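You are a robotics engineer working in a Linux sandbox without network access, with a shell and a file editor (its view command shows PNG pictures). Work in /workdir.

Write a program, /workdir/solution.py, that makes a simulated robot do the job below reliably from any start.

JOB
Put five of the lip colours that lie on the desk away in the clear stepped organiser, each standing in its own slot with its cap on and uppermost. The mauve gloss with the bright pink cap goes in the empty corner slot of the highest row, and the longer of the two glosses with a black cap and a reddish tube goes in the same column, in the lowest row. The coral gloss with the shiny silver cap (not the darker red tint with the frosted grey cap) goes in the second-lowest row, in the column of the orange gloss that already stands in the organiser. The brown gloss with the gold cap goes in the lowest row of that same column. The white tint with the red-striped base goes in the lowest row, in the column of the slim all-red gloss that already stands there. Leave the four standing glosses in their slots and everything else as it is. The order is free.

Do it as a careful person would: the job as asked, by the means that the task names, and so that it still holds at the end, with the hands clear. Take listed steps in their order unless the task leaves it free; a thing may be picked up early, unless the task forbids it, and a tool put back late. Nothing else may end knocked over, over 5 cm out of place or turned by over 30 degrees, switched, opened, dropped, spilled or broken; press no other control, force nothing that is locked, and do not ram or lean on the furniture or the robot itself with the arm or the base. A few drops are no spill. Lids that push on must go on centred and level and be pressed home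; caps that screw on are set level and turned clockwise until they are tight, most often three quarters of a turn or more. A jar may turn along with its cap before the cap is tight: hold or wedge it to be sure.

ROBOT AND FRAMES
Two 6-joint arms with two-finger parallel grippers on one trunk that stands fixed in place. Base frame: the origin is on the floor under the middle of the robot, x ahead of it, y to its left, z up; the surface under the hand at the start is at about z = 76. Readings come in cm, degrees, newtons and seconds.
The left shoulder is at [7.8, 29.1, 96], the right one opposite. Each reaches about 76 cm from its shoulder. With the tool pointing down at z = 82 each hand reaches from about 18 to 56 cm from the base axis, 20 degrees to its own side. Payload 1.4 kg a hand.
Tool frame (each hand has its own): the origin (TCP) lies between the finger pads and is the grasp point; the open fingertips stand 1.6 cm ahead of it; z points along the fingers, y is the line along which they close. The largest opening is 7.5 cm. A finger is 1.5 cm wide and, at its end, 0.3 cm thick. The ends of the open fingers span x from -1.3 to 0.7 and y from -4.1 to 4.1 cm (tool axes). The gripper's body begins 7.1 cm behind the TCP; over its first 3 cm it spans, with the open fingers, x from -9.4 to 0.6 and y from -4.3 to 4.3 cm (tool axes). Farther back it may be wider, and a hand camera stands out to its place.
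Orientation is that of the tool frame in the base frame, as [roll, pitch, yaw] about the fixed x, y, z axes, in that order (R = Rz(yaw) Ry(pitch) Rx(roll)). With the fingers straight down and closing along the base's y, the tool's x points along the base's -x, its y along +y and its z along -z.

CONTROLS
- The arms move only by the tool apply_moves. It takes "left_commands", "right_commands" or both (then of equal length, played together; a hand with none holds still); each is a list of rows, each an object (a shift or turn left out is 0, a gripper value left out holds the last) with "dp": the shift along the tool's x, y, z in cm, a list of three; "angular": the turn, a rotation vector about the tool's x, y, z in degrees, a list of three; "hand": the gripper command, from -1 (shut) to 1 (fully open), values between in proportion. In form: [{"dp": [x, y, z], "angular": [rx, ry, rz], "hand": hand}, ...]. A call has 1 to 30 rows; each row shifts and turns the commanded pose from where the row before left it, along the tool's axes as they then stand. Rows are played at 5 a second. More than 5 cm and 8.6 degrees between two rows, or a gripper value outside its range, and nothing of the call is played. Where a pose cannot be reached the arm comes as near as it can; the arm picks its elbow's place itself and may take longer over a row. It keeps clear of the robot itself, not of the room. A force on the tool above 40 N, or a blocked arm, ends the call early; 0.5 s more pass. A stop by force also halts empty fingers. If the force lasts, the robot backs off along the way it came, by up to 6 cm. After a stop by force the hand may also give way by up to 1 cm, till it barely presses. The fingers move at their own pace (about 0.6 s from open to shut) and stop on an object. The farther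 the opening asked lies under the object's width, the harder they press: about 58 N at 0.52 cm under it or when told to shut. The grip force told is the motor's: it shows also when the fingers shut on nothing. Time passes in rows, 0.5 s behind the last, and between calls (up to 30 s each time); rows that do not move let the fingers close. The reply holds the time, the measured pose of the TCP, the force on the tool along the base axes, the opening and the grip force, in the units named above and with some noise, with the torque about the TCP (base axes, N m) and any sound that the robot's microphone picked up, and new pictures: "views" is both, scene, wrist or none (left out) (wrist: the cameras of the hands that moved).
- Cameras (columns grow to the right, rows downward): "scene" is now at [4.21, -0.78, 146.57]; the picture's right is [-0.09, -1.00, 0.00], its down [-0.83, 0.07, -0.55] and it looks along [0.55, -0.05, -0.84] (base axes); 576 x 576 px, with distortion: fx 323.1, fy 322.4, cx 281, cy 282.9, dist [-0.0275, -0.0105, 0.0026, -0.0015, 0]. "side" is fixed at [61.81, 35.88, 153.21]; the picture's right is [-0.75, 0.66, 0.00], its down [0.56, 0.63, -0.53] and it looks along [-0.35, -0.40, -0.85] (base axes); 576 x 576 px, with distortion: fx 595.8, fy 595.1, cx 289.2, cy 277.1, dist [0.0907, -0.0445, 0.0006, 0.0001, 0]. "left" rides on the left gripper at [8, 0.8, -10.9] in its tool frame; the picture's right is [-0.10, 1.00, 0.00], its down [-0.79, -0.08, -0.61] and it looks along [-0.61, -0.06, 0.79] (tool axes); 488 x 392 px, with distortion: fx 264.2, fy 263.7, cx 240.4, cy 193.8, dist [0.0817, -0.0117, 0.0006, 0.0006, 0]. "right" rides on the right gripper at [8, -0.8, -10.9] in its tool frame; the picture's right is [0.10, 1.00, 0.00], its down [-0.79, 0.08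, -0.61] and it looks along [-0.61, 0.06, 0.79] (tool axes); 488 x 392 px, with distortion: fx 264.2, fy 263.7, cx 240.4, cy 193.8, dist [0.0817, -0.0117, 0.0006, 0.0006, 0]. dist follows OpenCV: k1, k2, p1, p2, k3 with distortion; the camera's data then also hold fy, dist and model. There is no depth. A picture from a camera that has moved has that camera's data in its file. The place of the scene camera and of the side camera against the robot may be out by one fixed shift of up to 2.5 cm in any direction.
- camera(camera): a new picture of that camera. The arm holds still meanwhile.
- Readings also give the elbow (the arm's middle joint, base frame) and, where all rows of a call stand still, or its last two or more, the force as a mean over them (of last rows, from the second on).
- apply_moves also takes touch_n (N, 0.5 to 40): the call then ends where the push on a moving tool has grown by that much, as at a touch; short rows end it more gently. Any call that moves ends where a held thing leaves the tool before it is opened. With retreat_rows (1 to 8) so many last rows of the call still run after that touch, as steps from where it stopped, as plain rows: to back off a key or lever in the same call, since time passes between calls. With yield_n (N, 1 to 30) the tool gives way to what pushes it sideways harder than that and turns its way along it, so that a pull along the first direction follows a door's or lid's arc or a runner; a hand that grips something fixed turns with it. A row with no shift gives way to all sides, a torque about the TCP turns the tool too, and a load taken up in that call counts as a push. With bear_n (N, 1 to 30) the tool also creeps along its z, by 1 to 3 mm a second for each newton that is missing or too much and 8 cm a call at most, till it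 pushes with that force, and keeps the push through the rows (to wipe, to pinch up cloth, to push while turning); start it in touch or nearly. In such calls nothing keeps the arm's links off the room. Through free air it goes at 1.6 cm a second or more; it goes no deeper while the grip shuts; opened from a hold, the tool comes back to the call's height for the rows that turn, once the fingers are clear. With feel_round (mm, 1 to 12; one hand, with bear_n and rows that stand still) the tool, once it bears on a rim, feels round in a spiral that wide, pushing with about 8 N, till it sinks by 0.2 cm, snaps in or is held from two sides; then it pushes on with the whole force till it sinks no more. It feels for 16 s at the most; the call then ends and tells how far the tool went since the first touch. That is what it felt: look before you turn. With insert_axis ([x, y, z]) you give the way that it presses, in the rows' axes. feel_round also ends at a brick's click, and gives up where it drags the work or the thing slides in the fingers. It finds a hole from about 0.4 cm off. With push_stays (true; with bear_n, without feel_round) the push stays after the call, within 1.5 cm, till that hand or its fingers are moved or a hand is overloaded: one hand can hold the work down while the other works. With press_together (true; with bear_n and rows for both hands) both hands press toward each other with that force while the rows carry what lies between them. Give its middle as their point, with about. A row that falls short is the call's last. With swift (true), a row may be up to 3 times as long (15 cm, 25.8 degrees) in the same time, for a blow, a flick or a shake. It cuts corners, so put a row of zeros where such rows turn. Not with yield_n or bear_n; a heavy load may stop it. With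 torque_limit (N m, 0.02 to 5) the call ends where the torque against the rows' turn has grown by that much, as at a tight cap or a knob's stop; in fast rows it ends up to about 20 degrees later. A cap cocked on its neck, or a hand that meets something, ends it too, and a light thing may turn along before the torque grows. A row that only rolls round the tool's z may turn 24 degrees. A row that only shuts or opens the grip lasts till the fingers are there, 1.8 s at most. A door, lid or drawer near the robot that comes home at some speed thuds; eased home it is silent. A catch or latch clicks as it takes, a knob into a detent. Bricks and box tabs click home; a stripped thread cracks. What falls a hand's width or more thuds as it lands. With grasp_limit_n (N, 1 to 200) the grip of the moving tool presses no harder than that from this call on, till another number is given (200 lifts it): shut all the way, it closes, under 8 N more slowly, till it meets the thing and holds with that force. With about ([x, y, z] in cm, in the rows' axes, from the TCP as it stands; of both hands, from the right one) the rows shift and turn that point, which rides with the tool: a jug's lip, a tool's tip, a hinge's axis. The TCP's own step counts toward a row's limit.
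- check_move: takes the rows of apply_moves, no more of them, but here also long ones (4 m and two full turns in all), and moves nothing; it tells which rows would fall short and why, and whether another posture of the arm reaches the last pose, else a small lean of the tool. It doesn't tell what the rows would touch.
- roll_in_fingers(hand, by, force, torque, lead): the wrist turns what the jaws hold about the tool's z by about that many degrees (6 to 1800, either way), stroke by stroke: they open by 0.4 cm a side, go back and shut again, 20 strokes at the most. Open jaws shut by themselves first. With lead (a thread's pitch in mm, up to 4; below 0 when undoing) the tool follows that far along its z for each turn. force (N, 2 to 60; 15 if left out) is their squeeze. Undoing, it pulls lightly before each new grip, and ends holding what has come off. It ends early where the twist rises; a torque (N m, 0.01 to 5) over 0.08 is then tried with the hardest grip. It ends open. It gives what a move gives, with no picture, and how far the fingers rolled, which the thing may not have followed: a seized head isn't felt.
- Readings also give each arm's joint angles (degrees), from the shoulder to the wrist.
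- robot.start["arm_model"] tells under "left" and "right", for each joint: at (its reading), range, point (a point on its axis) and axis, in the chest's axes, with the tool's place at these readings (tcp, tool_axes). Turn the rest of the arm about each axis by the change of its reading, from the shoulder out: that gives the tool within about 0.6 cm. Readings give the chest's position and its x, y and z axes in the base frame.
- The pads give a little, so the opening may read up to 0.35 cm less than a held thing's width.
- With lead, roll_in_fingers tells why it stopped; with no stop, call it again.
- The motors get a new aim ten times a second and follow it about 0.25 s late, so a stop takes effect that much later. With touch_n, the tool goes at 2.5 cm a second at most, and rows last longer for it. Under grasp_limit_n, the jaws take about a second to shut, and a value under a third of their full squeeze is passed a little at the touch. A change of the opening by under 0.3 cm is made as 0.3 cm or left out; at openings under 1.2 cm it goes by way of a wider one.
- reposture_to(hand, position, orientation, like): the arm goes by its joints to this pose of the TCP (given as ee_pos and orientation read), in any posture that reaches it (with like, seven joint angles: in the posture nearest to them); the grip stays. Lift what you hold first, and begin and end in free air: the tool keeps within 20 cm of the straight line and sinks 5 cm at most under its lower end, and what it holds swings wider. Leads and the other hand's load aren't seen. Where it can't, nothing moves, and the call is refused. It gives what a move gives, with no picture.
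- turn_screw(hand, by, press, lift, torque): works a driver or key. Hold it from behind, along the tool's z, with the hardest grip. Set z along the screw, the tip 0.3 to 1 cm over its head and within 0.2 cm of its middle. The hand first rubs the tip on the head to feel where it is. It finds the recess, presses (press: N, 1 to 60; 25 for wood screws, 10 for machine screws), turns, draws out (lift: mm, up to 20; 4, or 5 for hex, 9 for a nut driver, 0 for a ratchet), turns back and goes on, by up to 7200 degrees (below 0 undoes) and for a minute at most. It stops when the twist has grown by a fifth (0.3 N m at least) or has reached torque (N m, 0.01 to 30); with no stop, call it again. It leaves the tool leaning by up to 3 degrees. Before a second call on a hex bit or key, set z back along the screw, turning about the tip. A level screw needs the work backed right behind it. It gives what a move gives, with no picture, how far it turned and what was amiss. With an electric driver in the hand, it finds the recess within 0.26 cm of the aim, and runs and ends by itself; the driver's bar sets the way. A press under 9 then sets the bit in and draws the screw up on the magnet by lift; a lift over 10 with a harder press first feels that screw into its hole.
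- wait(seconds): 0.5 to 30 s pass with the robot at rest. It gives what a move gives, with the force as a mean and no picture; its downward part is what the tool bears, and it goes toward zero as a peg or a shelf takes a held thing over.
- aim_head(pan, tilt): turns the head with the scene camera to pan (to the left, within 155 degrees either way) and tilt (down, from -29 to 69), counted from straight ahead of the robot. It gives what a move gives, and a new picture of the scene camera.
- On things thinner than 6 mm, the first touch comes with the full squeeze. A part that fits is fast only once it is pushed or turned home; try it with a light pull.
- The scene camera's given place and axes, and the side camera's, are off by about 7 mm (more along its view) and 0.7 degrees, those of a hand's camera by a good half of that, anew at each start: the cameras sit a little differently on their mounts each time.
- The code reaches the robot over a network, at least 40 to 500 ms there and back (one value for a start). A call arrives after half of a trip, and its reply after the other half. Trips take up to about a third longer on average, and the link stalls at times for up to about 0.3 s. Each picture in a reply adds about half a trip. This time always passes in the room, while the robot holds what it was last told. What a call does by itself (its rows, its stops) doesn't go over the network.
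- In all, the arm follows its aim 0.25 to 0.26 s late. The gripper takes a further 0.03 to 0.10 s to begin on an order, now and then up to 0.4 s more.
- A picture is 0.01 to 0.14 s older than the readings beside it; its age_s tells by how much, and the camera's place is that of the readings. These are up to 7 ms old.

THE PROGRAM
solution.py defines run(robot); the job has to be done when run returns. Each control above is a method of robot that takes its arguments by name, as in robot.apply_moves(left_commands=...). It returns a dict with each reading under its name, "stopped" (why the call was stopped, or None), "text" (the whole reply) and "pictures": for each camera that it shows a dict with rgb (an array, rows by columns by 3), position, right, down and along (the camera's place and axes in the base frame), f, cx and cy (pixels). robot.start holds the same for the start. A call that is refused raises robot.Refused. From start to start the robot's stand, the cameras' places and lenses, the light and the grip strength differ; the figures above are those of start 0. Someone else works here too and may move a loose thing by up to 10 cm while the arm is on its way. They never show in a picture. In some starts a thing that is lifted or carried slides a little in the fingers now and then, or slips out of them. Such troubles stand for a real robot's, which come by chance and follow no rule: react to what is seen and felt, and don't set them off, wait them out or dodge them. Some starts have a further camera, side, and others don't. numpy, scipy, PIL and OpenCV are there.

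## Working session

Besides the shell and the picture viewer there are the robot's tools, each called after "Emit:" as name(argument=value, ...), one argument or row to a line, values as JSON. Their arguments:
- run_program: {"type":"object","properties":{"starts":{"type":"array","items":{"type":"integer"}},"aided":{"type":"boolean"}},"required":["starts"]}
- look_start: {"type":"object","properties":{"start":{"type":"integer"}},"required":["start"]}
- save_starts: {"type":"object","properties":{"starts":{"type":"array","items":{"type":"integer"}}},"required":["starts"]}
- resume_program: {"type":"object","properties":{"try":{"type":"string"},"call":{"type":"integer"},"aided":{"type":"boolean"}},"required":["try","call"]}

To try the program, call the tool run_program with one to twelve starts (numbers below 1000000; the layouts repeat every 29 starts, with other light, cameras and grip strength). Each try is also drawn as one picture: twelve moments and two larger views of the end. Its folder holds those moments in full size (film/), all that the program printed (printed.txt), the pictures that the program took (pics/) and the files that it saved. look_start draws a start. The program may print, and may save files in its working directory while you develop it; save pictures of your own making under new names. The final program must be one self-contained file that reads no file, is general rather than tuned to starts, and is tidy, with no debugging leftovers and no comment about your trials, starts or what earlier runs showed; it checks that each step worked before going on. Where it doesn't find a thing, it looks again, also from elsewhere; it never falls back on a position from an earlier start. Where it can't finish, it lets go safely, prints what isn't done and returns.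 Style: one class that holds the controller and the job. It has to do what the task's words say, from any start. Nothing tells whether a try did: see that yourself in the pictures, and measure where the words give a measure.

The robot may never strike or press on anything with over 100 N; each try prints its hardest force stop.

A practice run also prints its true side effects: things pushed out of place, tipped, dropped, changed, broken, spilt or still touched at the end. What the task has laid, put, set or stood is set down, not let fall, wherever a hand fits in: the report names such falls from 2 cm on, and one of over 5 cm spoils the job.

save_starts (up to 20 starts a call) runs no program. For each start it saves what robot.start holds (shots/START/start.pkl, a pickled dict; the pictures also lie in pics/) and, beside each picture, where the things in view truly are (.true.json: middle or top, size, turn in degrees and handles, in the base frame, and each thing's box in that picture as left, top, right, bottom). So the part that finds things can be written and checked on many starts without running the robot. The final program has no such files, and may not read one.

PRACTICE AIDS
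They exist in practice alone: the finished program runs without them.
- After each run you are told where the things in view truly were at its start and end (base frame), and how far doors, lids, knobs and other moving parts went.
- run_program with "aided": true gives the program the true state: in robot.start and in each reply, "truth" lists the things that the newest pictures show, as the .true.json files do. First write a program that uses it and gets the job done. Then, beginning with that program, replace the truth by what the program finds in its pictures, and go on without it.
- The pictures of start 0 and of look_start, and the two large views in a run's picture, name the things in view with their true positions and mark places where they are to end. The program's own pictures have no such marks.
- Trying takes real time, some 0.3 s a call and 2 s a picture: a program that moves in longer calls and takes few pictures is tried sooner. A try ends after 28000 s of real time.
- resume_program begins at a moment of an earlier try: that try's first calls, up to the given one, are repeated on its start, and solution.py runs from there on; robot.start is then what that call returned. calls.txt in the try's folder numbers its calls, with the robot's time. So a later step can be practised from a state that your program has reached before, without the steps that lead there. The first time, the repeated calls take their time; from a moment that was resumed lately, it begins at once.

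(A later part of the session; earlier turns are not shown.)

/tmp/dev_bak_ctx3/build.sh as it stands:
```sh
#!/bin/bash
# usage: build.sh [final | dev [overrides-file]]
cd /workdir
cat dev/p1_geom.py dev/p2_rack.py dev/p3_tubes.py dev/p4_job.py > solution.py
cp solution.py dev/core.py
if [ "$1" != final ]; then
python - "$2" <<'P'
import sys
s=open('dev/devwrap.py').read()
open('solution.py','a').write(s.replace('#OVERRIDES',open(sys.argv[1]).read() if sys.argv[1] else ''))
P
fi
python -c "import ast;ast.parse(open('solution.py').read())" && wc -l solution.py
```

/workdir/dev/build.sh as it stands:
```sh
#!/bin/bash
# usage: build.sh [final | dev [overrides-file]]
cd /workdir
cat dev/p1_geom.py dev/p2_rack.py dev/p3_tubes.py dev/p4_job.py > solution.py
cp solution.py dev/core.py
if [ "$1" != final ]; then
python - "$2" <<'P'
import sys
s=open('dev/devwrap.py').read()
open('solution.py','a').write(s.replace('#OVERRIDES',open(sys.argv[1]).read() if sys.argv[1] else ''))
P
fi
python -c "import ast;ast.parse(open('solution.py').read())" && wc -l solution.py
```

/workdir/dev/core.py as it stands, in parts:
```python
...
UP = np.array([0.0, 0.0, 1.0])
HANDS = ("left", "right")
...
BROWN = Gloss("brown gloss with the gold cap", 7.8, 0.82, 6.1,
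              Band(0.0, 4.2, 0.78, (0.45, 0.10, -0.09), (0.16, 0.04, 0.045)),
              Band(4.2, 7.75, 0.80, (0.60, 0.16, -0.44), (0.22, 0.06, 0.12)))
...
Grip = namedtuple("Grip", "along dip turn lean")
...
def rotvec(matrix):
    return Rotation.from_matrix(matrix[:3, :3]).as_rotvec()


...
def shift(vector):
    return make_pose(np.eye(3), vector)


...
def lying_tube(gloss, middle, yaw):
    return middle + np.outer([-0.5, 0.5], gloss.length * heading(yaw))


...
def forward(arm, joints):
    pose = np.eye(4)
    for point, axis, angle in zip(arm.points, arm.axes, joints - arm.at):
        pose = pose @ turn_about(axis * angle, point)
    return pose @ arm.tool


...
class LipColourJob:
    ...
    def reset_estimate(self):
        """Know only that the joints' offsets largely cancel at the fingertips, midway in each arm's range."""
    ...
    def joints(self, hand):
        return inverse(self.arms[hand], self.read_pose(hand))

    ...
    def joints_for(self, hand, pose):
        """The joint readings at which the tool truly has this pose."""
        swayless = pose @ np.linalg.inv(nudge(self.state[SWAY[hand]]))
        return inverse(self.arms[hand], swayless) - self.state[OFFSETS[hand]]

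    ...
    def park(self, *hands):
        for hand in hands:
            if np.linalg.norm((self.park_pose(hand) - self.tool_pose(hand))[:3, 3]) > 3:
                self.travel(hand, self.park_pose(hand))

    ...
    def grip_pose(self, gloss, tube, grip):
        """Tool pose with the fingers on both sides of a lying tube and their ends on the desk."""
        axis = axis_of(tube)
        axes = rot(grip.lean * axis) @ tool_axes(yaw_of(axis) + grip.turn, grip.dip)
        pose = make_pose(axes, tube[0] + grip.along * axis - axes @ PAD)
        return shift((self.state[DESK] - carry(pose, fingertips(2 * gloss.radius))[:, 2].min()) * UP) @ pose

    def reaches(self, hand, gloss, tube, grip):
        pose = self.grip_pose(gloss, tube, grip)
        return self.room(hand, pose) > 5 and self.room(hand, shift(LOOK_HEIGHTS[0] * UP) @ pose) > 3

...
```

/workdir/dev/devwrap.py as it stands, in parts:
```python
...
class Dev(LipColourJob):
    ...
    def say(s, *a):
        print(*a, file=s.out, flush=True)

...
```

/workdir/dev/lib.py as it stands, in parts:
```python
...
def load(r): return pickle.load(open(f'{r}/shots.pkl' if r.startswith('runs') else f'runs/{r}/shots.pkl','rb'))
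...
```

Emit:
run_program(
  starts=[10,11,14,17,18,23],
  aided=true,
)

```text
start 10: the program ran to its end; ended at 1218 s after 585 calls; force stops 0; side effects: none; picture: runs/014_start10/film.png
truly, at the start (base frame, cm): pink-cap lip gloss middle [32.6, 16.0, 76.7], turned -90.0 degrees; back row first slot top [63.6, 7.5, 78.7], turned -91.0 degrees; silver-cap lip gloss middle [31.2, -8.0, 76.8], turned -90.0 degrees; second row sixth slot top [58.3, -4.9, 77.1], turned -91.0 degrees; long red black-cap lip gloss middle [31.4, 8.0, 76.8], turned -90.0 degrees; front row first slot top [56.1, 7.7, 76.3], turned -91.0 degrees; red-striped lip tint middle [31.8, 0.0, 76.9], turned -90.0 degrees; front row fourth slot top [55.9, 0.2, 76.3], turned -91.0 degrees; gold-cap lip gloss middle [32.6, -16.0, 76.8], turned -90.0 degrees; front row sixth slot top [55.8, -4.8, 76.3], turned -91.0 degrees; gold-cap lip gloss cap middle [34.8, -16.0, 76.8], turned -90.0 degrees; silver-cap lip gloss cap middle [33.9, -8.0, 76.8], turned -90.0 degrees; pink-cap lip gloss cap middle [35.5, 16.0, 76.7], turned -90.0 degrees; long red black-cap lip gloss cap middle [33.9, 8.0, 76.8], turned -90.0 degrees; red-striped lip tint cap middle [34.7, 0.0, 76.9], turned -90.0 degrees; black lipstick middle [46.8, 8.5, 77.0], turned -166.0 degrees
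truly, at the end (base frame, cm): pink-cap lip gloss middle [63.6, 7.5, 83.3], turned -84.0 degrees; back row first slot top [63.6, 7.5, 78.7], turned -91.0 degrees; silver-cap lip gloss middle [58.4, -4.7, 80.3], turned 177.0 degrees; second row sixth slot top [58.3, -4.9, 77.1], turned -91.0 degrees; long red black-cap lip gloss middle [56.1, 7.7, 79.7], turned 63.0 degrees; front row first slot top [56.1, 7.7, 76.3], turned -91.0 degrees; red-striped lip tint middle [55.8, 0.2, 78.1], turned 65.0 degrees; front row fourth slot top [55.9, 0.2, 76.3], turned -91.0 degrees; gold-cap lip gloss middle [55.8, -4.7, 78.9], turned -172.0 degrees; front row sixth slot top [55.8, -4.8, 76.3], turned -91.0 degrees; teal hair claw middle [51.8, -45.9, 78.7], turned -86.0 degrees; maroon hair claw middle [53.1, -34.1, 78.8], turned -98.0 degrees; teal hair claw jaw middle [53.8, -45.7, 78.0], turned to -0.0 degrees (shut 0.0, open 50.0); maroon hair claw jaw middle [55.1, -34.4, 78.1], turned to -0.0 degrees (shut 0.0, open 50.0); clear box lid middle [59.4, -40.2, 83.8], turned -96.0 degrees; cream hair claw middle [57.9, -43.0, 78.8], turned -102.0 degrees
truly, parts that move: teal hair claw jaw turns from 0 (shut) to 50 (open) degrees: -0 at the start, -0 to -0 on the way, -0 at the end; maroon hair claw jaw turns from 0 (shut) to 50 (open) degrees: -0 at the start, -0 to -0 on the way, -0 at the end; white hair claw jaw turns from 0 (shut) to 50 (open) degrees: -0 at the start, -0 to -0 on the way, -0 at the end
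Setback: the mauve gloss with the pink cap is no longer where it was.
Setback: the long gloss with the black cap is no longer where it was.
Setback: the coral gloss with the silver cap is no longer where it was.
Setback: the brown gloss with the gold cap is no longer where it was.
Setback: the white tint with the striped base is no longer where it was.
All five lip colours stand in their slots.

start 11: the program ran to its end; ended at 1056 s after 644 calls; force stops 0; side effects: none; picture: runs/014_start11/film.png
truly, at the start (base frame, cm): pink-cap lip gloss middle [37.6, 11.0, 76.7], turned -90.0 degrees; back row first slot top [68.6, 2.5, 78.7], turned -91.0 degrees; silver-cap lip gloss middle [36.2, -13.0, 76.8], turned -90.0 degrees; second row sixth slot top [63.3, -9.9, 77.1], turned -91.0 degrees; long red black-cap lip gloss middle [36.4, 3.0, 76.8], turned -90.0 degrees; front row first slot top [61.1, 2.7, 76.3], turned -91.0 degrees; red-striped lip tint middle [36.8, -5.0, 76.9], turned -90.0 degrees; front row fourth slot top [60.9, -4.8, 76.3], turned -91.0 degrees; gold-cap lip gloss middle [37.6, -21.0, 76.8], turned -90.0 degrees; front row sixth slot top [60.8, -9.8, 76.3], turned -91.0 degrees; silver-cap lip gloss cap middle [38.9, -13.0, 76.8], turned -90.0 degrees; gold-cap lip gloss cap middle [39.8, -21.0, 76.8], turned -90.0 degrees; long red black-cap lip gloss cap middle [38.9, 3.0, 76.8], turned -90.0 degrees; red-striped lip tint cap middle [39.7, -5.0, 76.9], turned -90.0 degrees; pink-cap lip gloss cap middle [40.5, 11.0, 76.7], turned -90.0 degrees; purple lip cream middle [53.1, -12.3, 76.8], turned -13.0 degrees
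truly, at the end (base frame, cm): pink-cap lip gloss middle [69.2, 2.3, 83.3], turned -176.0 degrees; back row first slot top [68.8, 2.5, 78.7], turned -92.0 degrees; silver-cap lip gloss middle [63.4, -9.8, 80.3], turned -122.0 degrees; second row sixth slot top [63.3, -9.8, 77.1], turned -92.0 degrees; long red black-cap lip gloss middle [61.5, 2.8, 79.7], turned -66.0 degrees; front row first slot top [61.3, 2.7, 76.3], turned -92.0 degrees; red-striped lip tint middle [61.2, -4.7, 78.1], turned -14.0 degrees; front row fourth slot top [61.0, -4.8, 76.3], turned -92.0 degrees; gold-cap lip gloss middle [33.5, -27.2, 76.8], turned -41.0 degrees; front row sixth slot top [60.8, -9.7, 76.3], turned -92.0 degrees; gold-cap lip gloss cap middle [34.9, -25.5, 76.8], turned -41.0 degrees; maroon hair claw middle [58.1, -39.1, 78.8], turned -98.0 degrees; teal hair claw middle [56.8, -50.9, 78.7], turned -86.0 degrees; maroon hair claw jaw middle [60.1, -39.4, 78.1], turned to -0.0 degrees (shut 0.0, open 50.0); teal hair claw jaw middle [58.8, -50.7, 78.0], turned to -0.0 degrees (shut 0.0, open 50.0); clear box lid middle [64.4, -45.2, 83.8], turned -96.0 degrees
truly, parts that move: maroon hair claw jaw turns from 0 (shut) to 50 (open) degrees: -0 at the start, -0 to -0 on the way, -0 at the end; teal hair claw jaw turns from 0 (shut) to 50 (open) degrees: -0 at the start, -0 to -0 on the way, -0 at the end
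Setback: the mauve gloss with the pink cap is no longer where it was.
Setback: the long gloss with the black cap is no longer where it was.
Setback: the coral gloss with the silver cap is no longer where it was.
Setback: the brown gloss with the gold cap is no longer where it was.
Setback: something is in the way beside the brown gloss with the gold cap.
Setback: something is in the way beside the brown gloss with the gold cap.
Setback: something is in the way beside the brown gloss with the gold cap.
Setback: something is in the way beside the brown gloss with the gold cap.
Setback: something is in the way beside the brown gloss with the gold cap.
Setback: something is in the way beside the brown gloss with the gold cap.
Setback: something is in the way beside the brown gloss with the gold cap.
Setback: the white tint with the striped base is no longer where it was.
Setback: the right arm stopped in row 7 (right hand): the arm was blocked (arm near the robot's body); the commanded pose is now the measured one.
Not put away: brown gloss with the gold cap

start 14: the program ran to its end; ended at 1032 s after 551 calls; force stops 0; side effects: none; picture: runs/014_start14/film.png
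truly, at the start (base frame, cm): pink-cap lip gloss middle [37.6, 16.0, 76.7], turned -90.0 degrees; back row first slot top [68.6, 7.5, 78.7], turned -91.0 degrees; silver-cap lip gloss middle [36.2, -8.0, 76.8], turned -90.0 degrees; second row sixth slot top [63.3, -4.9, 77.1], turned -91.0 degrees; long red black-cap lip gloss middle [36.4, 8.0, 76.8], turned -90.0 degrees; front row first slot top [61.1, 7.7, 76.3], turned -91.0 degrees; red-striped lip tint middle [36.8, 0.0, 76.9], turned -90.0 degrees; front row fourth slot top [60.9, 0.2, 76.3], turned -91.0 degrees; gold-cap lip gloss middle [37.6, -16.0, 76.8], turned -90.0 degrees; front row sixth slot top [60.8, -4.8, 76.3], turned -91.0 degrees; long red black-cap lip gloss cap middle [38.9, 8.0, 76.8], turned -90.0 degrees; pink-cap lip gloss cap middle [40.5, 16.0, 76.7], turned -90.0 degrees; red-striped lip tint cap middle [39.7, 0.0, 76.9], turned -90.0 degrees; black lipstick middle [51.8, 8.5, 77.0], turned -166.0 degrees; silver-cap lip gloss cap middle [38.9, -8.0, 76.8], turned -90.0 degrees; black lipstick cap middle [52.5, 5.4, 77.0], turned -166.0 degrees
truly, at the end (base frame, cm): pink-cap lip gloss middle [68.7, 7.5, 83.3], turned 11.0 degrees; back row first slot top [68.6, 7.5, 78.7], turned -91.0 degrees; silver-cap lip gloss middle [63.4, -4.7, 80.3], turned -45.0 degrees; second row sixth slot top [63.3, -4.9, 77.1], turned -91.0 degrees; long red black-cap lip gloss middle [61.2, 7.6, 79.7], turned -103.0 degrees; front row first slot top [61.1, 7.7, 76.3], turned -91.0 degrees; red-striped lip tint middle [61.0, 0.2, 78.1], turned -85.0 degrees; front row fourth slot top [60.9, 0.2, 76.3], turned -91.0 degrees; gold-cap lip gloss middle [60.7, -4.7, 78.9], turned 152.0 degrees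; front row sixth slot top [60.8, -4.8, 76.3], turned -91.0 degrees; teal hair claw middle [56.8, -45.9, 78.7], turned -86.0 degrees; maroon hair claw middle [58.1, -34.1, 78.8], turned -98.0 degrees; teal hair claw jaw middle [58.8, -45.7, 78.0], turned to -0.0 degrees (shut 0.0, open 50.0); maroon hair claw jaw middle [60.1, -34.4, 78.1], turned to -0.0 degrees (shut 0.0, open 50.0); clear box lid middle [64.4, -40.2, 83.8], turned -96.0 degrees; cream hair claw middle [62.9, -43.0, 78.8], turned -102.0 degrees
truly, parts that move: teal hair claw jaw turns from 0 (shut) to 50 (open) degrees: -0 at the start, -0 to -0 on the way, -0 at the end; maroon hair claw jaw turns from 0 (shut) to 50 (open) degrees: -0 at the start, -0 to -0 on the way, -0 at the end
Setback: the mauve gloss with the pink cap is no longer where it was.
Setback: the long gloss with the black cap is no longer where it was.
Setback: the coral gloss with the silver cap is no longer where it was.
Setback: the brown gloss with the gold cap is no longer where it was.
Setback: the white tint with the striped base is no longer where it was.
All five lip colours stand in their slots.

start 17: the program ran to its end; ended at 935 s after 552 calls; force stops 0; side effects: none; picture: runs/014_start17/film.png
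truly, at the start (base frame, cm): pink-cap lip gloss middle [37.6, 21.0, 76.7], turned -90.0 degrees; back row first slot top [68.6, 12.5, 78.7], turned -91.0 degrees; silver-cap lip gloss middle [36.2, -3.0, 76.8], turned -90.0 degrees; second row sixth slot top [63.3, 0.1, 77.1], turned -91.0 degrees; long red black-cap lip gloss middle [36.4, 13.0, 76.8], turned -90.0 degrees; front row first slot top [61.1, 12.7, 76.3], turned -91.0 degrees; red-striped lip tint middle [36.9, 5.0, 76.9], turned -90.0 degrees; front row fourth slot top [60.9, 5.2, 76.3], turned -91.0 degrees; gold-cap lip gloss middle [37.6, -11.0, 76.8], turned -90.0 degrees; front row sixth slot top [60.8, 0.2, 76.3], turned -91.0 degrees; silver-cap lip gloss cap middle [38.9, -3.0, 76.8], turned -90.0 degrees; gold-cap lip gloss cap middle [39.8, -11.0, 76.8], turned -90.0 degrees; long red black-cap lip gloss cap middle [38.9, 13.0, 76.8], turned -90.0 degrees; red-striped lip tint cap middle [39.7, 5.0, 76.9], turned -90.0 degrees; pink-cap lip gloss cap middle [40.5, 21.0, 76.7], turned -90.0 degrees; black lipstick middle [51.8, 13.5, 77.0], turned -166.0 degrees
truly, at the end (base frame, cm): pink-cap lip gloss middle [68.7, 12.5, 83.3], turned -124.0 degrees; back row first slot top [68.6, 12.5, 78.7], turned -91.0 degrees; silver-cap lip gloss middle [63.3, 0.2, 80.3], turned 4.0 degrees; second row sixth slot top [63.3, 0.1, 77.1], turned -91.0 degrees; long red black-cap lip gloss middle [61.1, 12.6, 79.7], turned -137.0 degrees; front row first slot top [61.1, 12.7, 76.3], turned -91.0 degrees; red-striped lip tint middle [60.9, 5.3, 78.1], turned -153.0 degrees; front row fourth slot top [60.9, 5.2, 76.3], turned -91.0 degrees; gold-cap lip gloss middle [60.6, 0.1, 78.9], turned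 51.0 degrees; front row sixth slot top [60.8, 0.2, 76.3], turned -91.0 degrees; teal hair claw middle [56.8, -40.9, 78.7], turned -86.0 degrees; teal hair claw jaw middle [58.8, -40.7, 78.0], turned to -0.0 degrees (shut 0.0, open 50.0); maroon hair claw middle [58.1, -29.1, 78.8], turned -98.0 degrees; maroon hair claw jaw middle [60.1, -29.4, 78.1], turned to -0.0 degrees (shut 0.0, open 50.0); clear box lid middle [64.4, -35.2, 83.8], turned -96.0 degrees
truly, parts that move: teal hair claw jaw turns from 0 (shut) to 50 (open) degrees: -0 at the start, -0 to -0 on the way, -0 at the end; maroon hair claw jaw turns from 0 (shut) to 50 (open) degrees: -0 at the start, -0 to -0 on the way, -0 at the end
Setback: the mauve gloss with the pink cap is no longer where it was.
Setback: the long gloss with the black cap is no longer where it was.
Setback: the coral gloss with the silver cap is no longer where it was.
Setback: the brown gloss with the gold cap is no longer where it was.
Setback: the white tint with the striped base is no longer where it was.
All five lip colours stand in their slots.

start 18: the program ran to its end; ended at 944 s after 548 calls; force stops 0; side effects: none; picture: runs/014_start18/film.png
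truly, at the start (base frame, cm): pink-cap lip gloss middle [42.6, 16.0, 76.7], turned -90.0 degrees; back row first slot top [73.6, 7.5, 78.7], turned -91.0 degrees; silver-cap lip gloss middle [41.2, -8.0, 76.8], turned -90.0 degrees; second row sixth slot top [68.3, -4.9, 77.1], turned -91.0 degrees; long red black-cap lip gloss middle [41.4, 8.0, 76.8], turned -90.0 degrees; front row first slot top [66.1, 7.7, 76.3], turned -91.0 degrees; red-striped lip tint middle [41.8, 0.0, 76.9], turned -90.0 degrees; front row fourth slot top [65.9, 0.2, 76.3], turned -91.0 degrees; gold-cap lip gloss middle [42.6, -16.0, 76.8], turned -90.0 degrees; front row sixth slot top [65.8, -4.8, 76.3], turned -91.0 degrees; silver-cap lip gloss cap middle [43.9, -8.0, 76.8], turned -90.0 degrees; gold-cap lip gloss cap middle [44.8, -16.0, 76.8], turned -90.0 degrees; red-striped lip tint cap middle [44.7, 0.0, 76.9], turned -90.0 degrees; long red black-cap lip gloss cap middle [43.9, 8.0, 76.8], turned -90.0 degrees; purple lip cream middle [58.1, -7.3, 76.8], turned -13.0 degrees; purple lip cream cap middle [58.6, -5.2, 76.8], turned -13.0 degrees
truly, at the end (base frame, cm): pink-cap lip gloss middle [74.0, 7.4, 83.3], turned 30.0 degrees; back row first slot top [73.6, 7.5, 78.7], turned -91.0 degrees; silver-cap lip gloss middle [68.6, -4.6, 80.3], turned -59.0 degrees; second row sixth slot top [68.3, -4.9, 77.1], turned -91.0 degrees; long red black-cap lip gloss middle [66.0, 7.8, 79.7], turned -123.0 degrees; front row first slot top [66.1, 7.7, 76.3], turned -91.0 degrees; red-striped lip tint middle [65.8, 0.3, 78.1], turned -95.0 degrees; front row fourth slot top [65.9, 0.2, 76.3], turned -91.0 degrees; gold-cap lip gloss middle [65.7, -4.8, 78.9], turned -118.0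 degrees; front row sixth slot top [65.8, -4.8, 76.3], turned -91.0 degrees; teal hair claw middle [61.8, -45.9, 78.7], turned -86.0 degrees
truly, parts that move: maroon hair claw jaw turns from 0 (shut) to 50 (open) degrees: -0 at the start, -0 to -0 on the way, -0 at the end
Setback: the mauve gloss with the pink cap is no longer where it was.
Setback: the long gloss with the black cap is no longer where it was.
Setback: the coral gloss with the silver cap is no longer where it was.
Setback: the brown gloss with the gold cap is no longer where it was.
Setback: the white tint with the striped base is no longer where it was.
All five lip colours stand in their slots.

start 23: the program ran to its end; ended at 1104 s after 570 calls; force stops 0; side effects: none; picture: runs/014_start23/film.png
truly, at the start (base frame, cm): pink-cap lip gloss middle [42.6, 16.0, 76.7], turned -90.0 degrees; back row first slot top [73.6, 7.5, 78.7], turned -91.0 degrees; silver-cap lip gloss middle [41.2, -8.0, 76.8], turned -90.0 degrees; second row sixth slot top [68.3, -4.9, 77.1], turned -91.0 degrees; long red black-cap lip gloss middle [41.4, 8.0, 76.8], turned -90.0 degrees; front row first slot top [66.1, 7.7, 76.3], turned -91.0 degrees; red-striped lip tint middle [41.8, 0.0, 76.9], turned -90.0 degrees; front row fourth slot top [65.9, 0.2, 76.3], turned -91.0 degrees; gold-cap lip gloss middle [42.6, -16.0, 76.8], turned -90.0 degrees; front row sixth slot top [65.8, -4.8, 76.3], turned -91.0 degrees; gold-cap lip gloss cap middle [44.8, -16.0, 76.8], turned -90.0 degrees; silver-cap lip gloss cap middle [43.9, -8.0, 76.8], turned -90.0 degrees; red-striped lip tint cap middle [44.7, 0.0, 76.9], turned -90.0 degrees; long red black-cap lip gloss cap middle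 [43.9, 8.0, 76.8], turned -90.0 degrees; purple lip cream middle [58.1, -7.3, 76.8], turned -13.0 degrees; lilac-cap lip gloss cap middle [61.1, -9.9, 76.9], turned 22.0 degrees
truly, at the end (base frame, cm): pink-cap lip gloss middle [73.9, 7.5, 83.3], turned -117.0 degrees; back row first slot top [73.6, 7.5, 78.7], turned -91.0 degrees; silver-cap lip gloss middle [68.3, -4.9, 80.3], turned 20.0 degrees; second row sixth slot top [68.3, -4.9, 77.1], turned -91.0 degrees; long red black-cap lip gloss middle [66.2, 7.6, 79.7], turned -101.0 degrees; front row first slot top [66.1, 7.7, 76.3], turned -91.0 degrees; red-striped lip tint middle [66.0, 0.1, 78.1], turned -62.0 degrees; front row fourth slot top [65.9, 0.2, 76.3], turned -91.0 degrees; gold-cap lip gloss middle [65.8, -4.8, 78.9], turned 40.0 degrees; front row sixth slot top [65.8, -4.8, 76.3], turned -91.0 degrees; teal hair claw middle [61.8, -45.9, 78.7], turned -86.0 degrees; maroon hair claw middle [63.1, -34.1, 78.8], turned -98.0 degrees; teal hair claw jaw middle [63.8, -45.7, 78.0], turned to -0.0 degrees (shut 0.0, open 50.0)
truly, parts that move: teal hair claw jaw turns from 0 (shut) to 50 (open) degrees: -0 at the start, -0 to -0 on the way, -0 at the end
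Setback: the mauve gloss with the pink cap is no longer where it was.
Setback: the long gloss with the black cap is no longer where it was.
Setback: the coral gloss with the silver cap is no longer where it was.
Setback: the brown gloss with the gold cap is no longer where it was.
Setback: the white tint with the striped base is no longer where it was.
All five lip colours stand in their slots.
```

```bash
cd /workdir; python dev/marg.py 014 | grep -v "no longer"; awk '/===== brown/,/===== white/' runs/014_start11/log.txt | sed -e 's/ rack \[.*//' | cut -c1-200 | sed -n '20,75p'; grep -B12 -A12 'near the robot' runs/014_start11/log.txt | sed -e 's/ rack \[.*//' | cut -c1-200 | head -40
```

```text
014_start10 survey 0.33 (err 2.5) down 0.25 (err 30.5) held [0.33 0.28] err 0.19 slot 0.00 rim 0.18 share 0.58 regfail 1 F 9 lowF 0
014_start11 survey 0.36 (err 1.6) down 0.31 (err 30.8) held [0.3  0.28] err 0.25 slot 0.00 rim 0.22 share 0.62 regfail 1 F 12 lowF 1
      something is in the way beside the brown gloss with the gold cap #353
      something is in the way beside the brown gloss with the gold cap #377
      something is in the way beside the brown gloss with the gold cap #401
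      something is in the way beside the brown gloss with the gold cap #424
      something is in the way beside the brown gloss with the gold cap #447
      something is in the way beside the brown gloss with the gold cap #471
      something is in the way beside the brown gloss with the gold cap #494
      the right arm stopped in row 7 (right hand): the arm was blocked (arm near the robot's body); th
014_start14 survey 0.33 (err 2.9) down 0.22 (err 26.9) held [0.34 0.29] err 0.23 slot 0.00 rim 0.15 share 0.59 regfail 1 F 18 lowF 0
014_start17 survey 0.39 (err 1.2) down 0.20 (err 17.8) held [0.28 0.27] err 0.36 slot 0.00 rim 0.17 share 0.54 regfail 1 F 12 lowF 0
014_start18 survey 0.38 (err 1.4) down 0.17 (err 16.6) held [0.32 0.32] err 0.29 slot 0.00 rim 0.14 share 0.54 regfail 2 F 16 lowF 1
014_start23 survey 0.38 (err 2.5) down 0.35 (err 9.2) held [0.31 0.29] err 0.16 slot 0.00 rim 0.18 share 0.50 regfail 3 F 16 lowF 1
#323 t551 r n16  [35.11, -25.83, 80.97] F [0.0, 1.0, 1.1] o 1.56 41.0  
#324 t552 r n3  [34.38, -26.18, 78.68] F [0.1, 0.3, 0.6] o 1.56 41.4  
  settled [-0.13  0.1  -0.13] [-0.36 -0.03 -0.14]
#325 t555 r n14 {'bear_n': 2} [34.46, -26.14, 77.56] F [-1.4, 0.6, 5.4] o 1.56 41.5  
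#326 t557 r n6 {'bear_n': 2} [34.46, -26.14, 77.56] F [-1.7, 0.7, 5.8] o 1.56 41.1  
  touch: tips at [76.01 76.02 76.01 76.02] desk 76.04
#327 t559 r n2  [34.39, -26.07, 77.61] F [-0.3, 0.2, 1.7] o 2.64 0.1  
#328 t560 r n4  [33.82, -26.37, 80.51] F [-0.4, 0.9, -1.3] o 2.66 0.2  
#329 t564 r n15  [22.67, -40.27, 97.87] F [-0.7, 1.7, -3.1] o 7.5 0.0  
SCRAMBLED
#330 t567 r n11  [38.35, -21.01, 85.96] F [-0.9, -1.0, 2.0] o 7.5 0.1  
  pic65 spot right e 0.60 [ 33.84 -26.31  76.86] yaw 54 err [-0.28 -0.27 -0.69  0.04]

!!!!! setback the brown gloss with the gold cap is no longer where it was #332
#333 t571 r n12  [22.32, -40.31, 97.51] F [1.0, 1.6, -1.8] o 7.5 0.1  
#334 t576 l n19  [52.75, -2.24, 91.7] F [1.7, 0.5, 0.8] o 7.5 0.2  
  pic66 reg left  True [0.39 0.77] d [-0.2   0.11  0.11] [0.25 0.29 0.2 ]
  in slot 0.05
#337 t582 l n19  [22.52, 39.75, 97.9] F [-2.3, -2.1, -2.0] o 7.5 0.0  
  pic67 spot scene e 0.54 [ 33.06 -26.39  76.86] yaw 50 err [-1.31 -0.15 -1.22 -0.23]
#339 t587 l n19  [52.74, -1.82, 91.03] F [-4.9, 3.3, -1.2] o 7.5 0.0  
  pic68 reg left  True [0.4  0.77] d [-0.14  0.08  0.08] [0.17 0.21 0.19]
#342 t592 r n15  [35.53, -23.84, 85.47] F [-2.9, -1.8, 1.7] o 7.5 0.1  
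  pic69 spot right e 0.71 [ 33.53 -26.25  76.86] yaw 51 err [-0.75 -0.09 -0.85 -0.01]
#345 t594 r n3  [35.56, -23.86, 84.53] F [-2.4, -2.7, 1.2] o 7.5 0.1  
  pic70 spot right e 0.69 [ 33.5  -26.25  76.86] yaw 51 err [-0.8  -0.07 -0.85 -0.03]
#348 t598 r n2  [35.75, -23.85, 84.35] F [2.4, 0.6, 0.4] o 3.4 0.0  
#349 t599 r n6  [35.76, -23.81, 84.25] F [3.7, 0.0, 0.3] o 3.4 0.0  
#350 t600 r n6  [35.76, -23.82, 84.25] F [2.2, 0.6, 0.5] o 3.4 0.0  
#351 t600 r n6  [35.75, -23.82, 84.24] F [1.9, 0.2, 0.0] o 3.4 0.0  
#352 t601 r n6  [35.75, -23.82, 84.24] F [1.2, 0.7, 1.1] o 3.4 0.0  
  settled [-0.03 -0.13  6.1 ] [-0.26 -0.49  1.34]
#353 t602 r n14 {'bear_n': 2} [35.75, -23.82, 84.24] F [1.3, 0.1, 0.8] o 3.4 0.1  
  touch: tips at [83.59 83.56 82.96 82.92] desk 76.04

!!!!! setback something is in the way beside the brown gloss with the gold cap #353
#354 t603 r n2  [35.5, -23.96, 84.57] F [1.0, -0.3, -2.4] o 3.4 0.1  
#355 t604 r n2  [35.68, -23.89, 84.75] F [-1.1, -1.5, -1.1] o 7.5 0.1  
#356 t608 r n15  [22.67, -40.29, 98.06] F [0.9, 0.2, -1.8] o 7.5 0.0  
#357 t609 l n2  [52.6, -2.31, 91.12] F [-5.8, 3.8, -0.4] o 7.5 0.0  
  pic71 reg left  True [0.38 0.76] d [-0.02 -0.01 -0.  ] [-0.03  0.02  0.06]
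  in slot 0.06
#360 t615 l n19  [22.44, 39.57, 98.01] F [-1.9, -2.7, -2.3] o 7.5 0.1  
  pic72 spot scene e 0.55 [ 33.04 -26.41  76.86] yaw 50 err [-1.34 -0.17 -1.24 -0.26]
#362 t620 l n19  [52.64, -2.06, 91.23] F [-5.6, 3.7, -0.8] o 7.5 0.0  
  pic73 reg left  True [0.39 0.77] d [-0.09  0.08  0.08] [0.18 0.12 0.12]
#366 t626 r n15  [35.62, -23.79, 85.57] F [-0.1, -0.7, 1.5] o 7.5 0.1  
  pic74 spot right e 0.72 [ 33.53 -26.28  76.86] yaw 52 err [-0.74 -0.14 -0.87 -0.03]
#369 t629 r n3  [35.61, -23.72, 84.49] F [0.6, 0.2, 0.7] o 7.5 0.1  
  pic75 spot right e 0.71 [ 33.54 -26.25  76.86] yaw 52 err [-0.72 -0.11 -0.85 -0.01]
#372 t632 r n2  [35.54, -23.76, 84.33] F [-1.8, -0.8, 1.4] o 3.4 0.2  
#373 t633 r n6  [35.54, -23.76, 84.33] F [-1.9, -0.9, 0.8] o 3.4 0.0  
#374 t634 r n6  [35.54, -23.76, 84.33] F [-2.6, -0.8, 1.5] o 3.4 0.0  
#375 t635 r n6  [35.54, -23.76, 84.33] F [-1.2, -1.6, 1.0] o 3.4 0.0  
#376 t636 r n6  [35.54, -23.76, 84.33] F [-1.7, -1.0, 0.6] o 3.4 0.0  
  settled [-0.27 -0.06  6.19] [-1.32 -0.79  2.  ]
#570 t937 r n2 {'grasp_limit_n': 45} [42.01, -3.37, 77.71] F [-1.2, -2.2, 4.7] o 1.68 43.5  
#571 t939 r n7  [41.66, -3.78, 81.32] F [-0.6, 0.4, -2.4] o 1.68 43.4  
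#572 t943 r n19  [27.84, -31.97, 80.73] F [-0.2, 0.7, 1.5] o 1.68 43.5  
#573 t944 r n3  [27.22, -32.07, 78.86] F [0.2, 0.8, 0.7] o 1.68 43.6  
  settled [-0.12  0.11 -0.08] [ 0.1  -0.46 -0.32]
#574 t948 r n14 {'bear_n': 2} [27.22, -32.07, 77.73] F [-0.2, 0.5, 4.3] o 1.68 43.4  
#575 t949 r n6 {'bear_n': 2} [27.22, -32.05, 77.72] F [-1.2, 0.4, 5.4] o 1.68 43.4  
  touch: tips at [76.02 76.02 76.03 76.03] desk 76.04
#576 t951 r n2  [27.41, -32.01, 77.79] F [0.4, -0.3, -0.3] o 2.78 0.0  
#577 t952 r n4  [26.78, -32.03, 81.18] F [1.0, -0.9, -3.2] o 2.78 0.0  
#578 t957 l n18  [52.89, 2.92, 91.92] F [-6.6, 3.2, -0.8] o 7.48 0.0  
  pic117 reg left  True [0.39 0.78] d [-0.08 -0.05  0.02] [-0.04  0.04  0.1 ]
#581 t960 r n30  [25.48, -33.44, 81.76] F [-0.7, -0.9, -0.8] o 7.48 0.1 stopped in row 7 (right hand): the arm was blocked (arm near the robot's body); the commanded pose is now the measured one 

!!!!! setback the right arm stopped in row 7 (right hand): the arm was blocked (arm near the robot's body); the commanded pose is now the measured one #581
#582 t966 r n26  [22.65, -40.08, 97.95] F [-0.8, 1.7, -1.6] o 7.48 0.0  
#583 t967 l n2  [52.98, 2.71, 91.53] F [-5.0, 2.7, -0.7] o 7.48 0.1  
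  pic118 reg left  True [0.4  0.79] d [-0.03  0.   -0.01] [-0.03 -0.05  0.01]
  in slot 0.18
#586 t973 l n18  [22.27, 39.58, 97.76] F [0.6, -0.7, -1.6] o 7.48 0.1  
  pic119 spot scene e 0.48 [ 24.99 -31.09  76.94] yaw -72 err [-1.02 -0.3  -1.34 -0.41]
#588 t978 l n18  [52.72, 3.09, 91.49] F [-5.6, 3.6, -1.8] o 7.48 0.0  
  pic120 reg left  True [0.42 0.81] d [-0.07 -0.05  0.01] [-0.05  0.02  0.02]
#592 t984 r n13  [26.17, -33.98, 85.06] F [-0.9, 2.3, 1.7] o 7.48 0.0  
  pic121 spot right e 0.56 [ 24.95 -30.87  76.93] yaw -69 err [-1.29 -0.16 -1.16 -0.11]
#595 t987 r n3  [26.28, -33.53, 80.45] F [-1.2, 0.9, 1.4] o 7.48 0.1  
  pic122 spot right e 0.51 [ 25.06 -30.72  76.93] yaw -69 err [-1.18 -0.01 -1.07  0.03]
```

```bash
cd /workdir; sed -n 345,353p runs/014_start11/calls.txt; cat > dev/ov_check.py <<'E'
    def run(s):
        s.reset_estimate(); out = []
        s.park(*HANDS)
        hand = 'right'; arm = s.arms[hand]; shown = 0
        for x, y in itertools.product((22, 28, 34, 42), (-36, -26, -14, 0)):
            line = ''
            for yaw in range(-150, 181, 30):
                tube = lying_tube(BROWN, np.array([x, y, 76.8]), np.radians(yaw))
                for grip in (Grip(6.1, np.radians(125), 0, 0),):
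                    pose = s.grip_pose(BROWN, tube, grip)
                    if not s.reaches(hand, BROWN, tube, grip):
                        line += '.'; continue
                    q0, q1 = s.joints(hand), s.joints_for(hand, shift(10 * UP) @ pose)
                    P = [forward(arm, q) for q in np.linspace(q0, q1, 8)] + [pose]
                    rows = [dict(dp=d[:3, 3].tolist(), angular=np.degrees(rotvec(d)).tolist()) for d in (np.linalg.inv(a) @ b for a, b in zip(P, P[1:]))]
                    r = s.robot.check_move(right_commands=rows)
                    if shown < 2:
                        s.say({k: v for k, v in r.items() if k not in ('truth', 'pictures')}); shown += 1
                    s.say(x, y, yaw, np.degrees(s.joints_for(hand, pose)).round(), r['text'][:400].replace('\n', ' | '))
E
dev/build.sh dev dev/ov_check.py
```

```text
345 594.4 s apply_moves
346 595.5 s wait
347 595.6 s camera
348 597.9 s apply_moves
349 598.7 s apply_moves
350 599.5 s apply_moves
351 600.3 s apply_moves
352 601.1 s apply_moves
353 601.9 s apply_moves
1391 solution.py
```

Emit:
run_program(
  starts=[11],
  aided=true,
)

```text
start 11: the program ran to its end; ended at 14 s after 106 calls; force stops 0; side effects: none; picture: runs/015_start11/film.png
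truly, at the start (base frame, cm): pink-cap lip gloss middle [37.6, 11.0, 76.7], turned -90.0 degrees; back row first slot top [68.6, 2.5, 78.7], turned -91.0 degrees; silver-cap lip gloss middle [36.2, -13.0, 76.8], turned -90.0 degrees; second row sixth slot top [63.3, -9.9, 77.1], turned -91.0 degrees; long red black-cap lip gloss middle [36.4, 3.0, 76.8], turned -90.0 degrees; front row first slot top [61.1, 2.7, 76.3], turned -91.0 degrees; red-striped lip tint middle [36.8, -5.0, 76.9], turned -90.0 degrees; front row fourth slot top [60.9, -4.8, 76.3], turned -91.0 degrees; gold-cap lip gloss middle [37.6, -21.0, 76.8], turned -90.0 degrees; front row sixth slot top [60.8, -9.8, 76.3], turned -91.0 degrees; silver-cap lip gloss cap middle [38.9, -13.0, 76.8], turned -90.0 degrees; gold-cap lip gloss cap middle [39.8, -21.0, 76.8], turned -90.0 degrees; long red black-cap lip gloss cap middle [38.9, 3.0, 76.8], turned -90.0 degrees; red-striped lip tint cap middle [39.7, -5.0, 76.9], turned -90.0 degrees; pink-cap lip gloss cap middle [40.5, 11.0, 76.7], turned -90.0 degrees; purple lip cream middle [53.1, -12.3, 76.8], turned -13.0 degrees
truly, at the end (base frame, cm): pink-cap lip gloss middle [37.6, 11.0, 76.7], turned -90.0 degrees; back row first slot top [68.6, 2.5, 78.7], turned -91.0 degrees; silver-cap lip gloss middle [36.2, -13.0, 76.8], turned -90.0 degrees; second row sixth slot top [63.3, -9.9, 77.1], turned -91.0 degrees; long red black-cap lip gloss middle [36.4, 3.0, 76.8], turned -90.0 degrees; front row first slot top [61.1, 2.7, 76.3], turned -91.0 degrees; red-striped lip tint middle [36.8, -5.0, 76.9], turned -90.0 degrees; front row fourth slot top [60.9, -4.8, 76.3], turned -91.0 degrees; gold-cap lip gloss middle [37.6, -21.0, 76.8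], turned -90.0 degrees; front row sixth slot top [60.8, -9.8, 76.3], turned -91.0 degrees; gold-cap lip gloss cap middle [39.8, -21.0, 76.8], turned -90.0 degrees; silver-cap lip gloss cap middle [38.9, -13.0, 76.8], turned -90.0 degrees; maroon hair claw middle [58.1, -39.1, 78.8], turned -98.0 degrees; teal hair claw middle [56.8, -50.9, 78.7], turned -86.0 degrees; pink-cap lip gloss cap middle [40.5, 11.0, 76.7], turned -90.0 degrees; maroon hair claw jaw middle [60.1, -39.4, 78.1], turned to -0.0 degrees (shut 0.0, open 50.0)
truly, parts that move: maroon hair claw jaw turns from 0 (shut) to 50 (open) degrees: -0 at the start, -0 to -0 on the way, -0 at the end
```

```bash
cd /workdir; grep -v '^#' runs/015_start11/log.txt | head -2 | cut -c1-900; grep -v '^#' runs/015_start11/log.txt | tail -n +4 | sed -e 's/check_move//' | cut -c1-330 | awk '{k=$0; sub(/^[^\]]*\]/,"",k); c[k]++; if (c[k]<=1) print}' | head -30
```

```text
{'stopped': None, 'text': "right hand would fall short: row 7, 8 (row 7: the arm would meet the robot's body; short by 0.7 cm and 14.0 degrees; no clear posture reaches the last pose from here)", 'right hand would fall short': "row 7, 8 (row 7: the arm would meet the robot's body; short by 0.7 cm and 14.0 degrees; no clear posture reaches the last pose from here)"}
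22 -36 -150 [-81.  21. 163.  11.  58.  65.] right hand would fall short: row 7, 8 (row 7: the arm would meet the robot's body; short by 0.7 cm and 14.0 degrees; no clear posture reaches the last pose from here)
22 -36 -120 [-68.  30. 143.  31.  63.  46.] right hand would fall short: row 8 (row 8: the arm would meet the robot's body; short by 9.6 cm and 0.0 degrees; no clear posture reaches the last pose from here)
22 -36 -90 [-54.  38. 126.  46.  70.  31.] right hand would fall short: row 8 (row 8: the arm would meet the robot's body; short by 4.9 cm and 0.0 degrees; no clear posture reaches the last pose from here; it does with the tool turned by [0.0, 12.0, 9.0] degrees about the base axes)
22 -36 -60 [-40.  43. 114.  56.  78.  17.] every row is in reach
22 -36 90 [ 32.  26. 150.  24. 119. -53.] right hand would fall short: row 8 (row 8: the arm would meet the robot's body; short by 9.4 cm and 0.0 degrees; no clear posture reaches the last pose from here; it does with the tool turned by [-11.0, 9.0, -6.0] degrees about the base axes)
22 -26 -120 [-51.  20. 166.   8.  58.  65.] right hand would fall short: row 8 (row 8: the arm would meet the robot's body; short by 10.1 cm and 3.0 degrees; no clear posture reaches the last pose from here)
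22 -26 -90 [-37.  28. 146.  28.  63.  48.] right hand would fall short: row 8 (row 8: the arm would meet the robot's body; short by 9.6 cm and 0.0 degrees; no clear posture reaches the last pose from here; it does with the tool turned by [0.0, 12.0, 9.0] degrees about the base axes)
22 -26 90 [ 51.  36. 130.  43. 111. -33.] right hand would fall short: row 8 (row 8: the arm would meet the robot's body; short by 9.5 cm and 0.0 degrees; no clear posture reaches the last pose from here; it does with the tool turned by [-11.0, 9.0, -6.0] degrees about the base axes)
22 -26 150 [ 80.  19. 167.   6. 123. -67.] right hand would fall short: row 7, 8 (row 7: the arm would meet the robot's body; short by 2.2 cm and 25.0 degrees; no clear posture reaches the last pose from here)
22 -14 -90 [  0.  20. 162.  -3.  55.  90.] right hand would fall short: row 8 (row 8: the arm would meet the robot's body; short by 9.5 cm and 0.0 degrees; no clear posture reaches the last pose from here; it does with the tool turned by [0.0, 12.0, 9.0] degrees about the base axes)
22 -14 90 [ 63.  50. 100.  62. 105. -22.] right hand would fall short: row 8 (row 8: the arm would meet the robot's body; short by 9.3 cm and 0.0 degrees; no clear posture reaches the last pose from here; it does with the tool turned by [-11.0, 9.0, -6.0] degrees about the base axes)
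22 -14 120 [ 75.  41. 117.  48. 114. -39.] right hand would fall short: row 8 (row 8: the arm would meet the robot's body; short by 9.5 cm and 0.0 degrees; no clear posture reaches the last pose from here)
22 -14 180 [ 90.  20. 162.  -3. 125. -90.] right hand would fall short: row 7, 8 (row 7: the arm would meet the robot's body; short by 0.9 cm and 5.0 degrees; no clear posture reaches the last pose from here)
28 -36 -150 [-60.  20. 162.  -3.  55.  91.] right hand would fall short: row 8 (row 8: the arm would meet the robot's body; short by 9.7 cm and 0.0 degrees; no clear posture reaches the last pose from here)
28 -36 120 [ 29.  20. 162.  -3. 125. -91.] right hand would fall short: row 8 (row 8: the arm would meet the robot's body; short by 9.5 cm and 0.0 degrees; another posture of the arm reaches the last pose)
28 -14 120 [ 65.  43. 112.  46. 118. -50.] right hand would fall short: row 8 (row 8: the arm would meet the robot's body; short by 9.3 cm and 0.0 degrees; another posture of the arm reaches the last pose)
```

```bash
cd /workdir; python - <<'E'
import re,numpy as np
rows=[]
for l in open('runs/015_start11/log.txt'):
    m=re.match(r'(\d+) (-?\d+) (-?\d+) \[([^]]*)\] (.*)',l)
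    if m:
        q=np.array(m[4].split(),float); k=re.search(r'short by ([\d.]+)',m[5])
        rows.append((int(m[1]),int(m[2]),int(m[3]),q,float(k[1]) if k else 0))
for r in sorted(rows,key=lambda r:(r[3][2])): print(r[0],r[1],r[2],r[3].astype(int),r[4] or '',end=' || ')
E
python - <<'E'
import pickle,numpy as np
st=pickle.load(open('/workdir/shots/11/start.pkl','rb')); print(st['arm_model']['right'])
E
```

```text
34 0 -30 [28 69 58 74 61 52]  || 42 -26 -60 [-13  65  67  74  65  42]  || 42 -36 60 [ 10  64  69  71 116 -44]  || 42 0 -60 [20 63 69 55 56 78]  || 22 0 0 [43 63 72 73 67 38]  || 42 -14 -60 [ 3 60 76 62 59 58]  || 34 -14 -30 [11 60 77 71 68 35]  || 34 -14 90 [ 49  60  77  70 112 -36]  || 34 -36 30 [  3  60  78  74 105 -23]  || 28 -14 0 [23 59 80 73 77 19]  || 34 -36 -60 [-29  58  82  71  73  26]  || 42 -36 -90 [-31  57  82  61  61  53]  || 28 0 -30 [32 56 83 58 60 57]  || 34 -26 60 [ 26  56  85  68 109 -29]  || 42 0 150 [ 60  55  85  39 125 -90]  || 42 -26 90 [ 29  55  87  57 120 -56]  || 28 -36 -30 [-21  55  90  70  85   7]  || 28 -36 0 [-9 55 90 70 95 -7]  || 22 -14 30 [39 54 91 70 85  7]  || 22 -14 60 [51 54 91 70 95 -7]  || 28 -26 0 [ 6 54 91 70 87  5]  || 28 -14 90 [ 55  54  91  65 109 -29]  || 42 -14 120 [ 47  53  91  48 123 -70]  || 28 -26 30 [19 54 92 69 97 -9]  || 34 0 150 [ 70  51  94  41 124 -78]  || 34 -26 -60 [-15  51  97  59  66  39]  || 22 0 150 [ 87  49  98  50 121 -58] 9.5 || 28 0 150 [ 78  49  98  45 123 -69] 9.5 || 28 -26 -30 [-6 50 99 63 77 20]  || 28 -14 -30 [13 50 99 59 67 37]  || 34 -36 60 [ 12  49  99  57 115 -42]  || 34 0 -60 [24 48 99 36 55 83]  || 22 -14 0 [ 27  50 100  62  75  22]  || 22 -14 90 [ 63  50 100  62 105 -22] 9.3 || 28 -36 -60 [-33  50 100  63  75  22]  || 28 -36 30 [  3  50 100  62 105 -23]  || 42 -26 -90 [-18  48 101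  44  57  68]  || 22 0 -30 [ 37  47 102  46  58  62]  || 28 -26 60 [ 31  48 103  60 106 -25]  || 42 -36 90 [ 15  47 103  41 124 -71]  || 34 -36 -90 [-38  47 104  52  63  46]  || 34 -14 -60 [  4  46 105  46  59  59]  || 34 -14 120 [ 56  46 105  46 121 -59]  || 22 -36 -30 [-25  46 108  61  87   4]  || 34 -26 90 [ 35  45 108  49 118 -49]  || 22 -36 0 [-11  46 109  59  96  -9]  || 22 -26 0 [  7  45 110  59  86   6]  || 22 -26 30 [ 22  45 110  59  95  -7]  || 42 -14 -90 [  0  43 111  26  55  90]  || 28 -14 120 [ 65  43 112  46 118 -50] 9.3 || 22 -36 -60 [-40  43 114  56  78  17]  || 28 -26 -60 [-18  43 114  50  67  36]  || 42 -36 -120 [-35  41 115  28  55  84]  || 28 -36 -90 [-45  42 116  48  66  39]  || 22 -26 -30 [ -8  42 117  54  77  19]  || 22 -14 -30 [ 15  41 117  48  66  39]  || 22 -14 120 [ 75  41 117  48 114 -39] 9.5 || 28 -36 60 [ 15  41 117  48 114 -40]  || 28 0 -60 [ 28  40 117  24  55  88]  || 22 -36 30 [  4  42 118  53 105 -22]  || 22 -26 60 [ 37  42 118  53 103 -19]  || 42 -26 120 [ 32  39 119  24 125 -87]  || 28 -26 90 [ 42  40 120  45 115 -42]  || 28 -14 -60 [  4  38 122  37  59  59]  || 34 -26 -90 [-23  38 122  35  58  63]  || 34 -36 90 [ 20  37 124  32 123 -67]  || 42 -14 150 [  47   37  124   10  124 -106]  || 22 -36 -90 [-54  38 126  46  70  31] 4.9 || 22 0 180 [ 90  35 128  17 125 -90] 9.6 || 28 0 180 [  79   34  129    9  124 -104] 9.6 || 22 -26 -60 [-22  36 130  43  69  32]  || 22 -26 90 [ 51  36 130  43 111 -33] 9.5 || 34 -36 -120 [-45  34 130  26  56  72]  || 42 -26 -120 [-19  33 131   8  56 103]  || 22 -36 60 [ 18  35 132  41 113 -36]  || 22 0 -60 [ 34  33 132  12  55  95]  || 34 -14 -90 [  0  32 133  14  55  90]  || 34 -26 120 [ 42  32 134  22 124 -76]  || 34 -14 150 [ 59  32 134  14 125 -91]  || 42 -36 120 [  16   32  134    4  124 -107]  || 28 -26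 -90 [-28  32 135  31  60  57]  || 22 -14 -60 [  5  31 138  27  59  61]  || 22 -14 150 [ 85  31 138  27 121 -61] 9.6 || 28 -36 -120 [-55  31 138  28  59  61]  || 28 -36 90 [ 24  31 138  27 122 -61]  || 28 -14 150 [ 71  31 138  20 124 -77] 9.5 || 28 -26 120 [ 52  29 142  23 122 -64] 9.5 || 22 -36 -120 [-68  30 143  31  63  46] 9.6 || 22 -26 -90 [-37  28 146  28  63  48] 9.6 || 22 -26 120 [ 66  28 147  27 118 -49] 9.6 || 28 -14 -90 [  0  26 148   6  55  90]  || 34 -26 -120 [-26  26 148   3  55  95]  || 22 -36 90 [ 32  26 150  24 119 -53] 9.4 || 34 -36 120 [  21   24  151   -2  125 -101]  || 34 -36 -150 [-44  23 156 -10  56 109]  || 28 -26 -120 [-35  21 159   3  55  84] 9.5 || 22 -14 -90 [  0  20 162  -3  55  90] 9.5 || 22 -14 180 [ 90  20 162  -3 125 -90] 0.9 || 28 -36 -150 [-60  20 162  -3  55  91] 9.7 || 28 -36 120 [ 29  20 162  -3 125 -91] 9.5 || 22 -36 -150 [-81  21 163  11  58  65] 0.7 || 22 -26 -120 [-51  20 166   8  58  65] 10.1 || 22 -26 150 [ 80  19 167   6 123 -67] 2.2 || 28 -26 150 [ 56  19 167  -9 125 -95] 9.6 || {'at': [26.14, 7.32, 0.0, 91.62, 80.89, 89.53, 26.06], 'range': [[-148.0, 173.0], [-88.0, 118.0], [0.0, 0.0], [2.0, 175.0], [-88.0, 88.0], [2.0, 178.0], [-118.0, 118.0]], 'point': [[6.0, -30.0, -4.09], [7.79, -29.12, 0.0], [7.79, -29.12, 0.0], [10.81, -27.64, 26.18], [33.38, -16.56, 28.31], [36.94, -14.81, 20.92], [33.4, -16.52, 17.38]], 'axis': [[0.0, 0.0, 1.0], [-0.4406, 0.8977, 0.0], [0.0, 0.0, 0.0], [-0.4406, 0.8977, 0.0], [-0.4406, 0.8977, 0.0], [-0.8977, -0.4406, -0.003], [-0.0009, 0.0086, -1.0]], 'slides': [False, False, False, False, False, False, False], 'tcp': [28.98, -16.42, 4.28], 'tool_axes': [[-1.0, -0.0014, 0.0009], [-0.0014, 1.0, 0.0086], [-0.0009, 0.0086, -1.0]]}
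```

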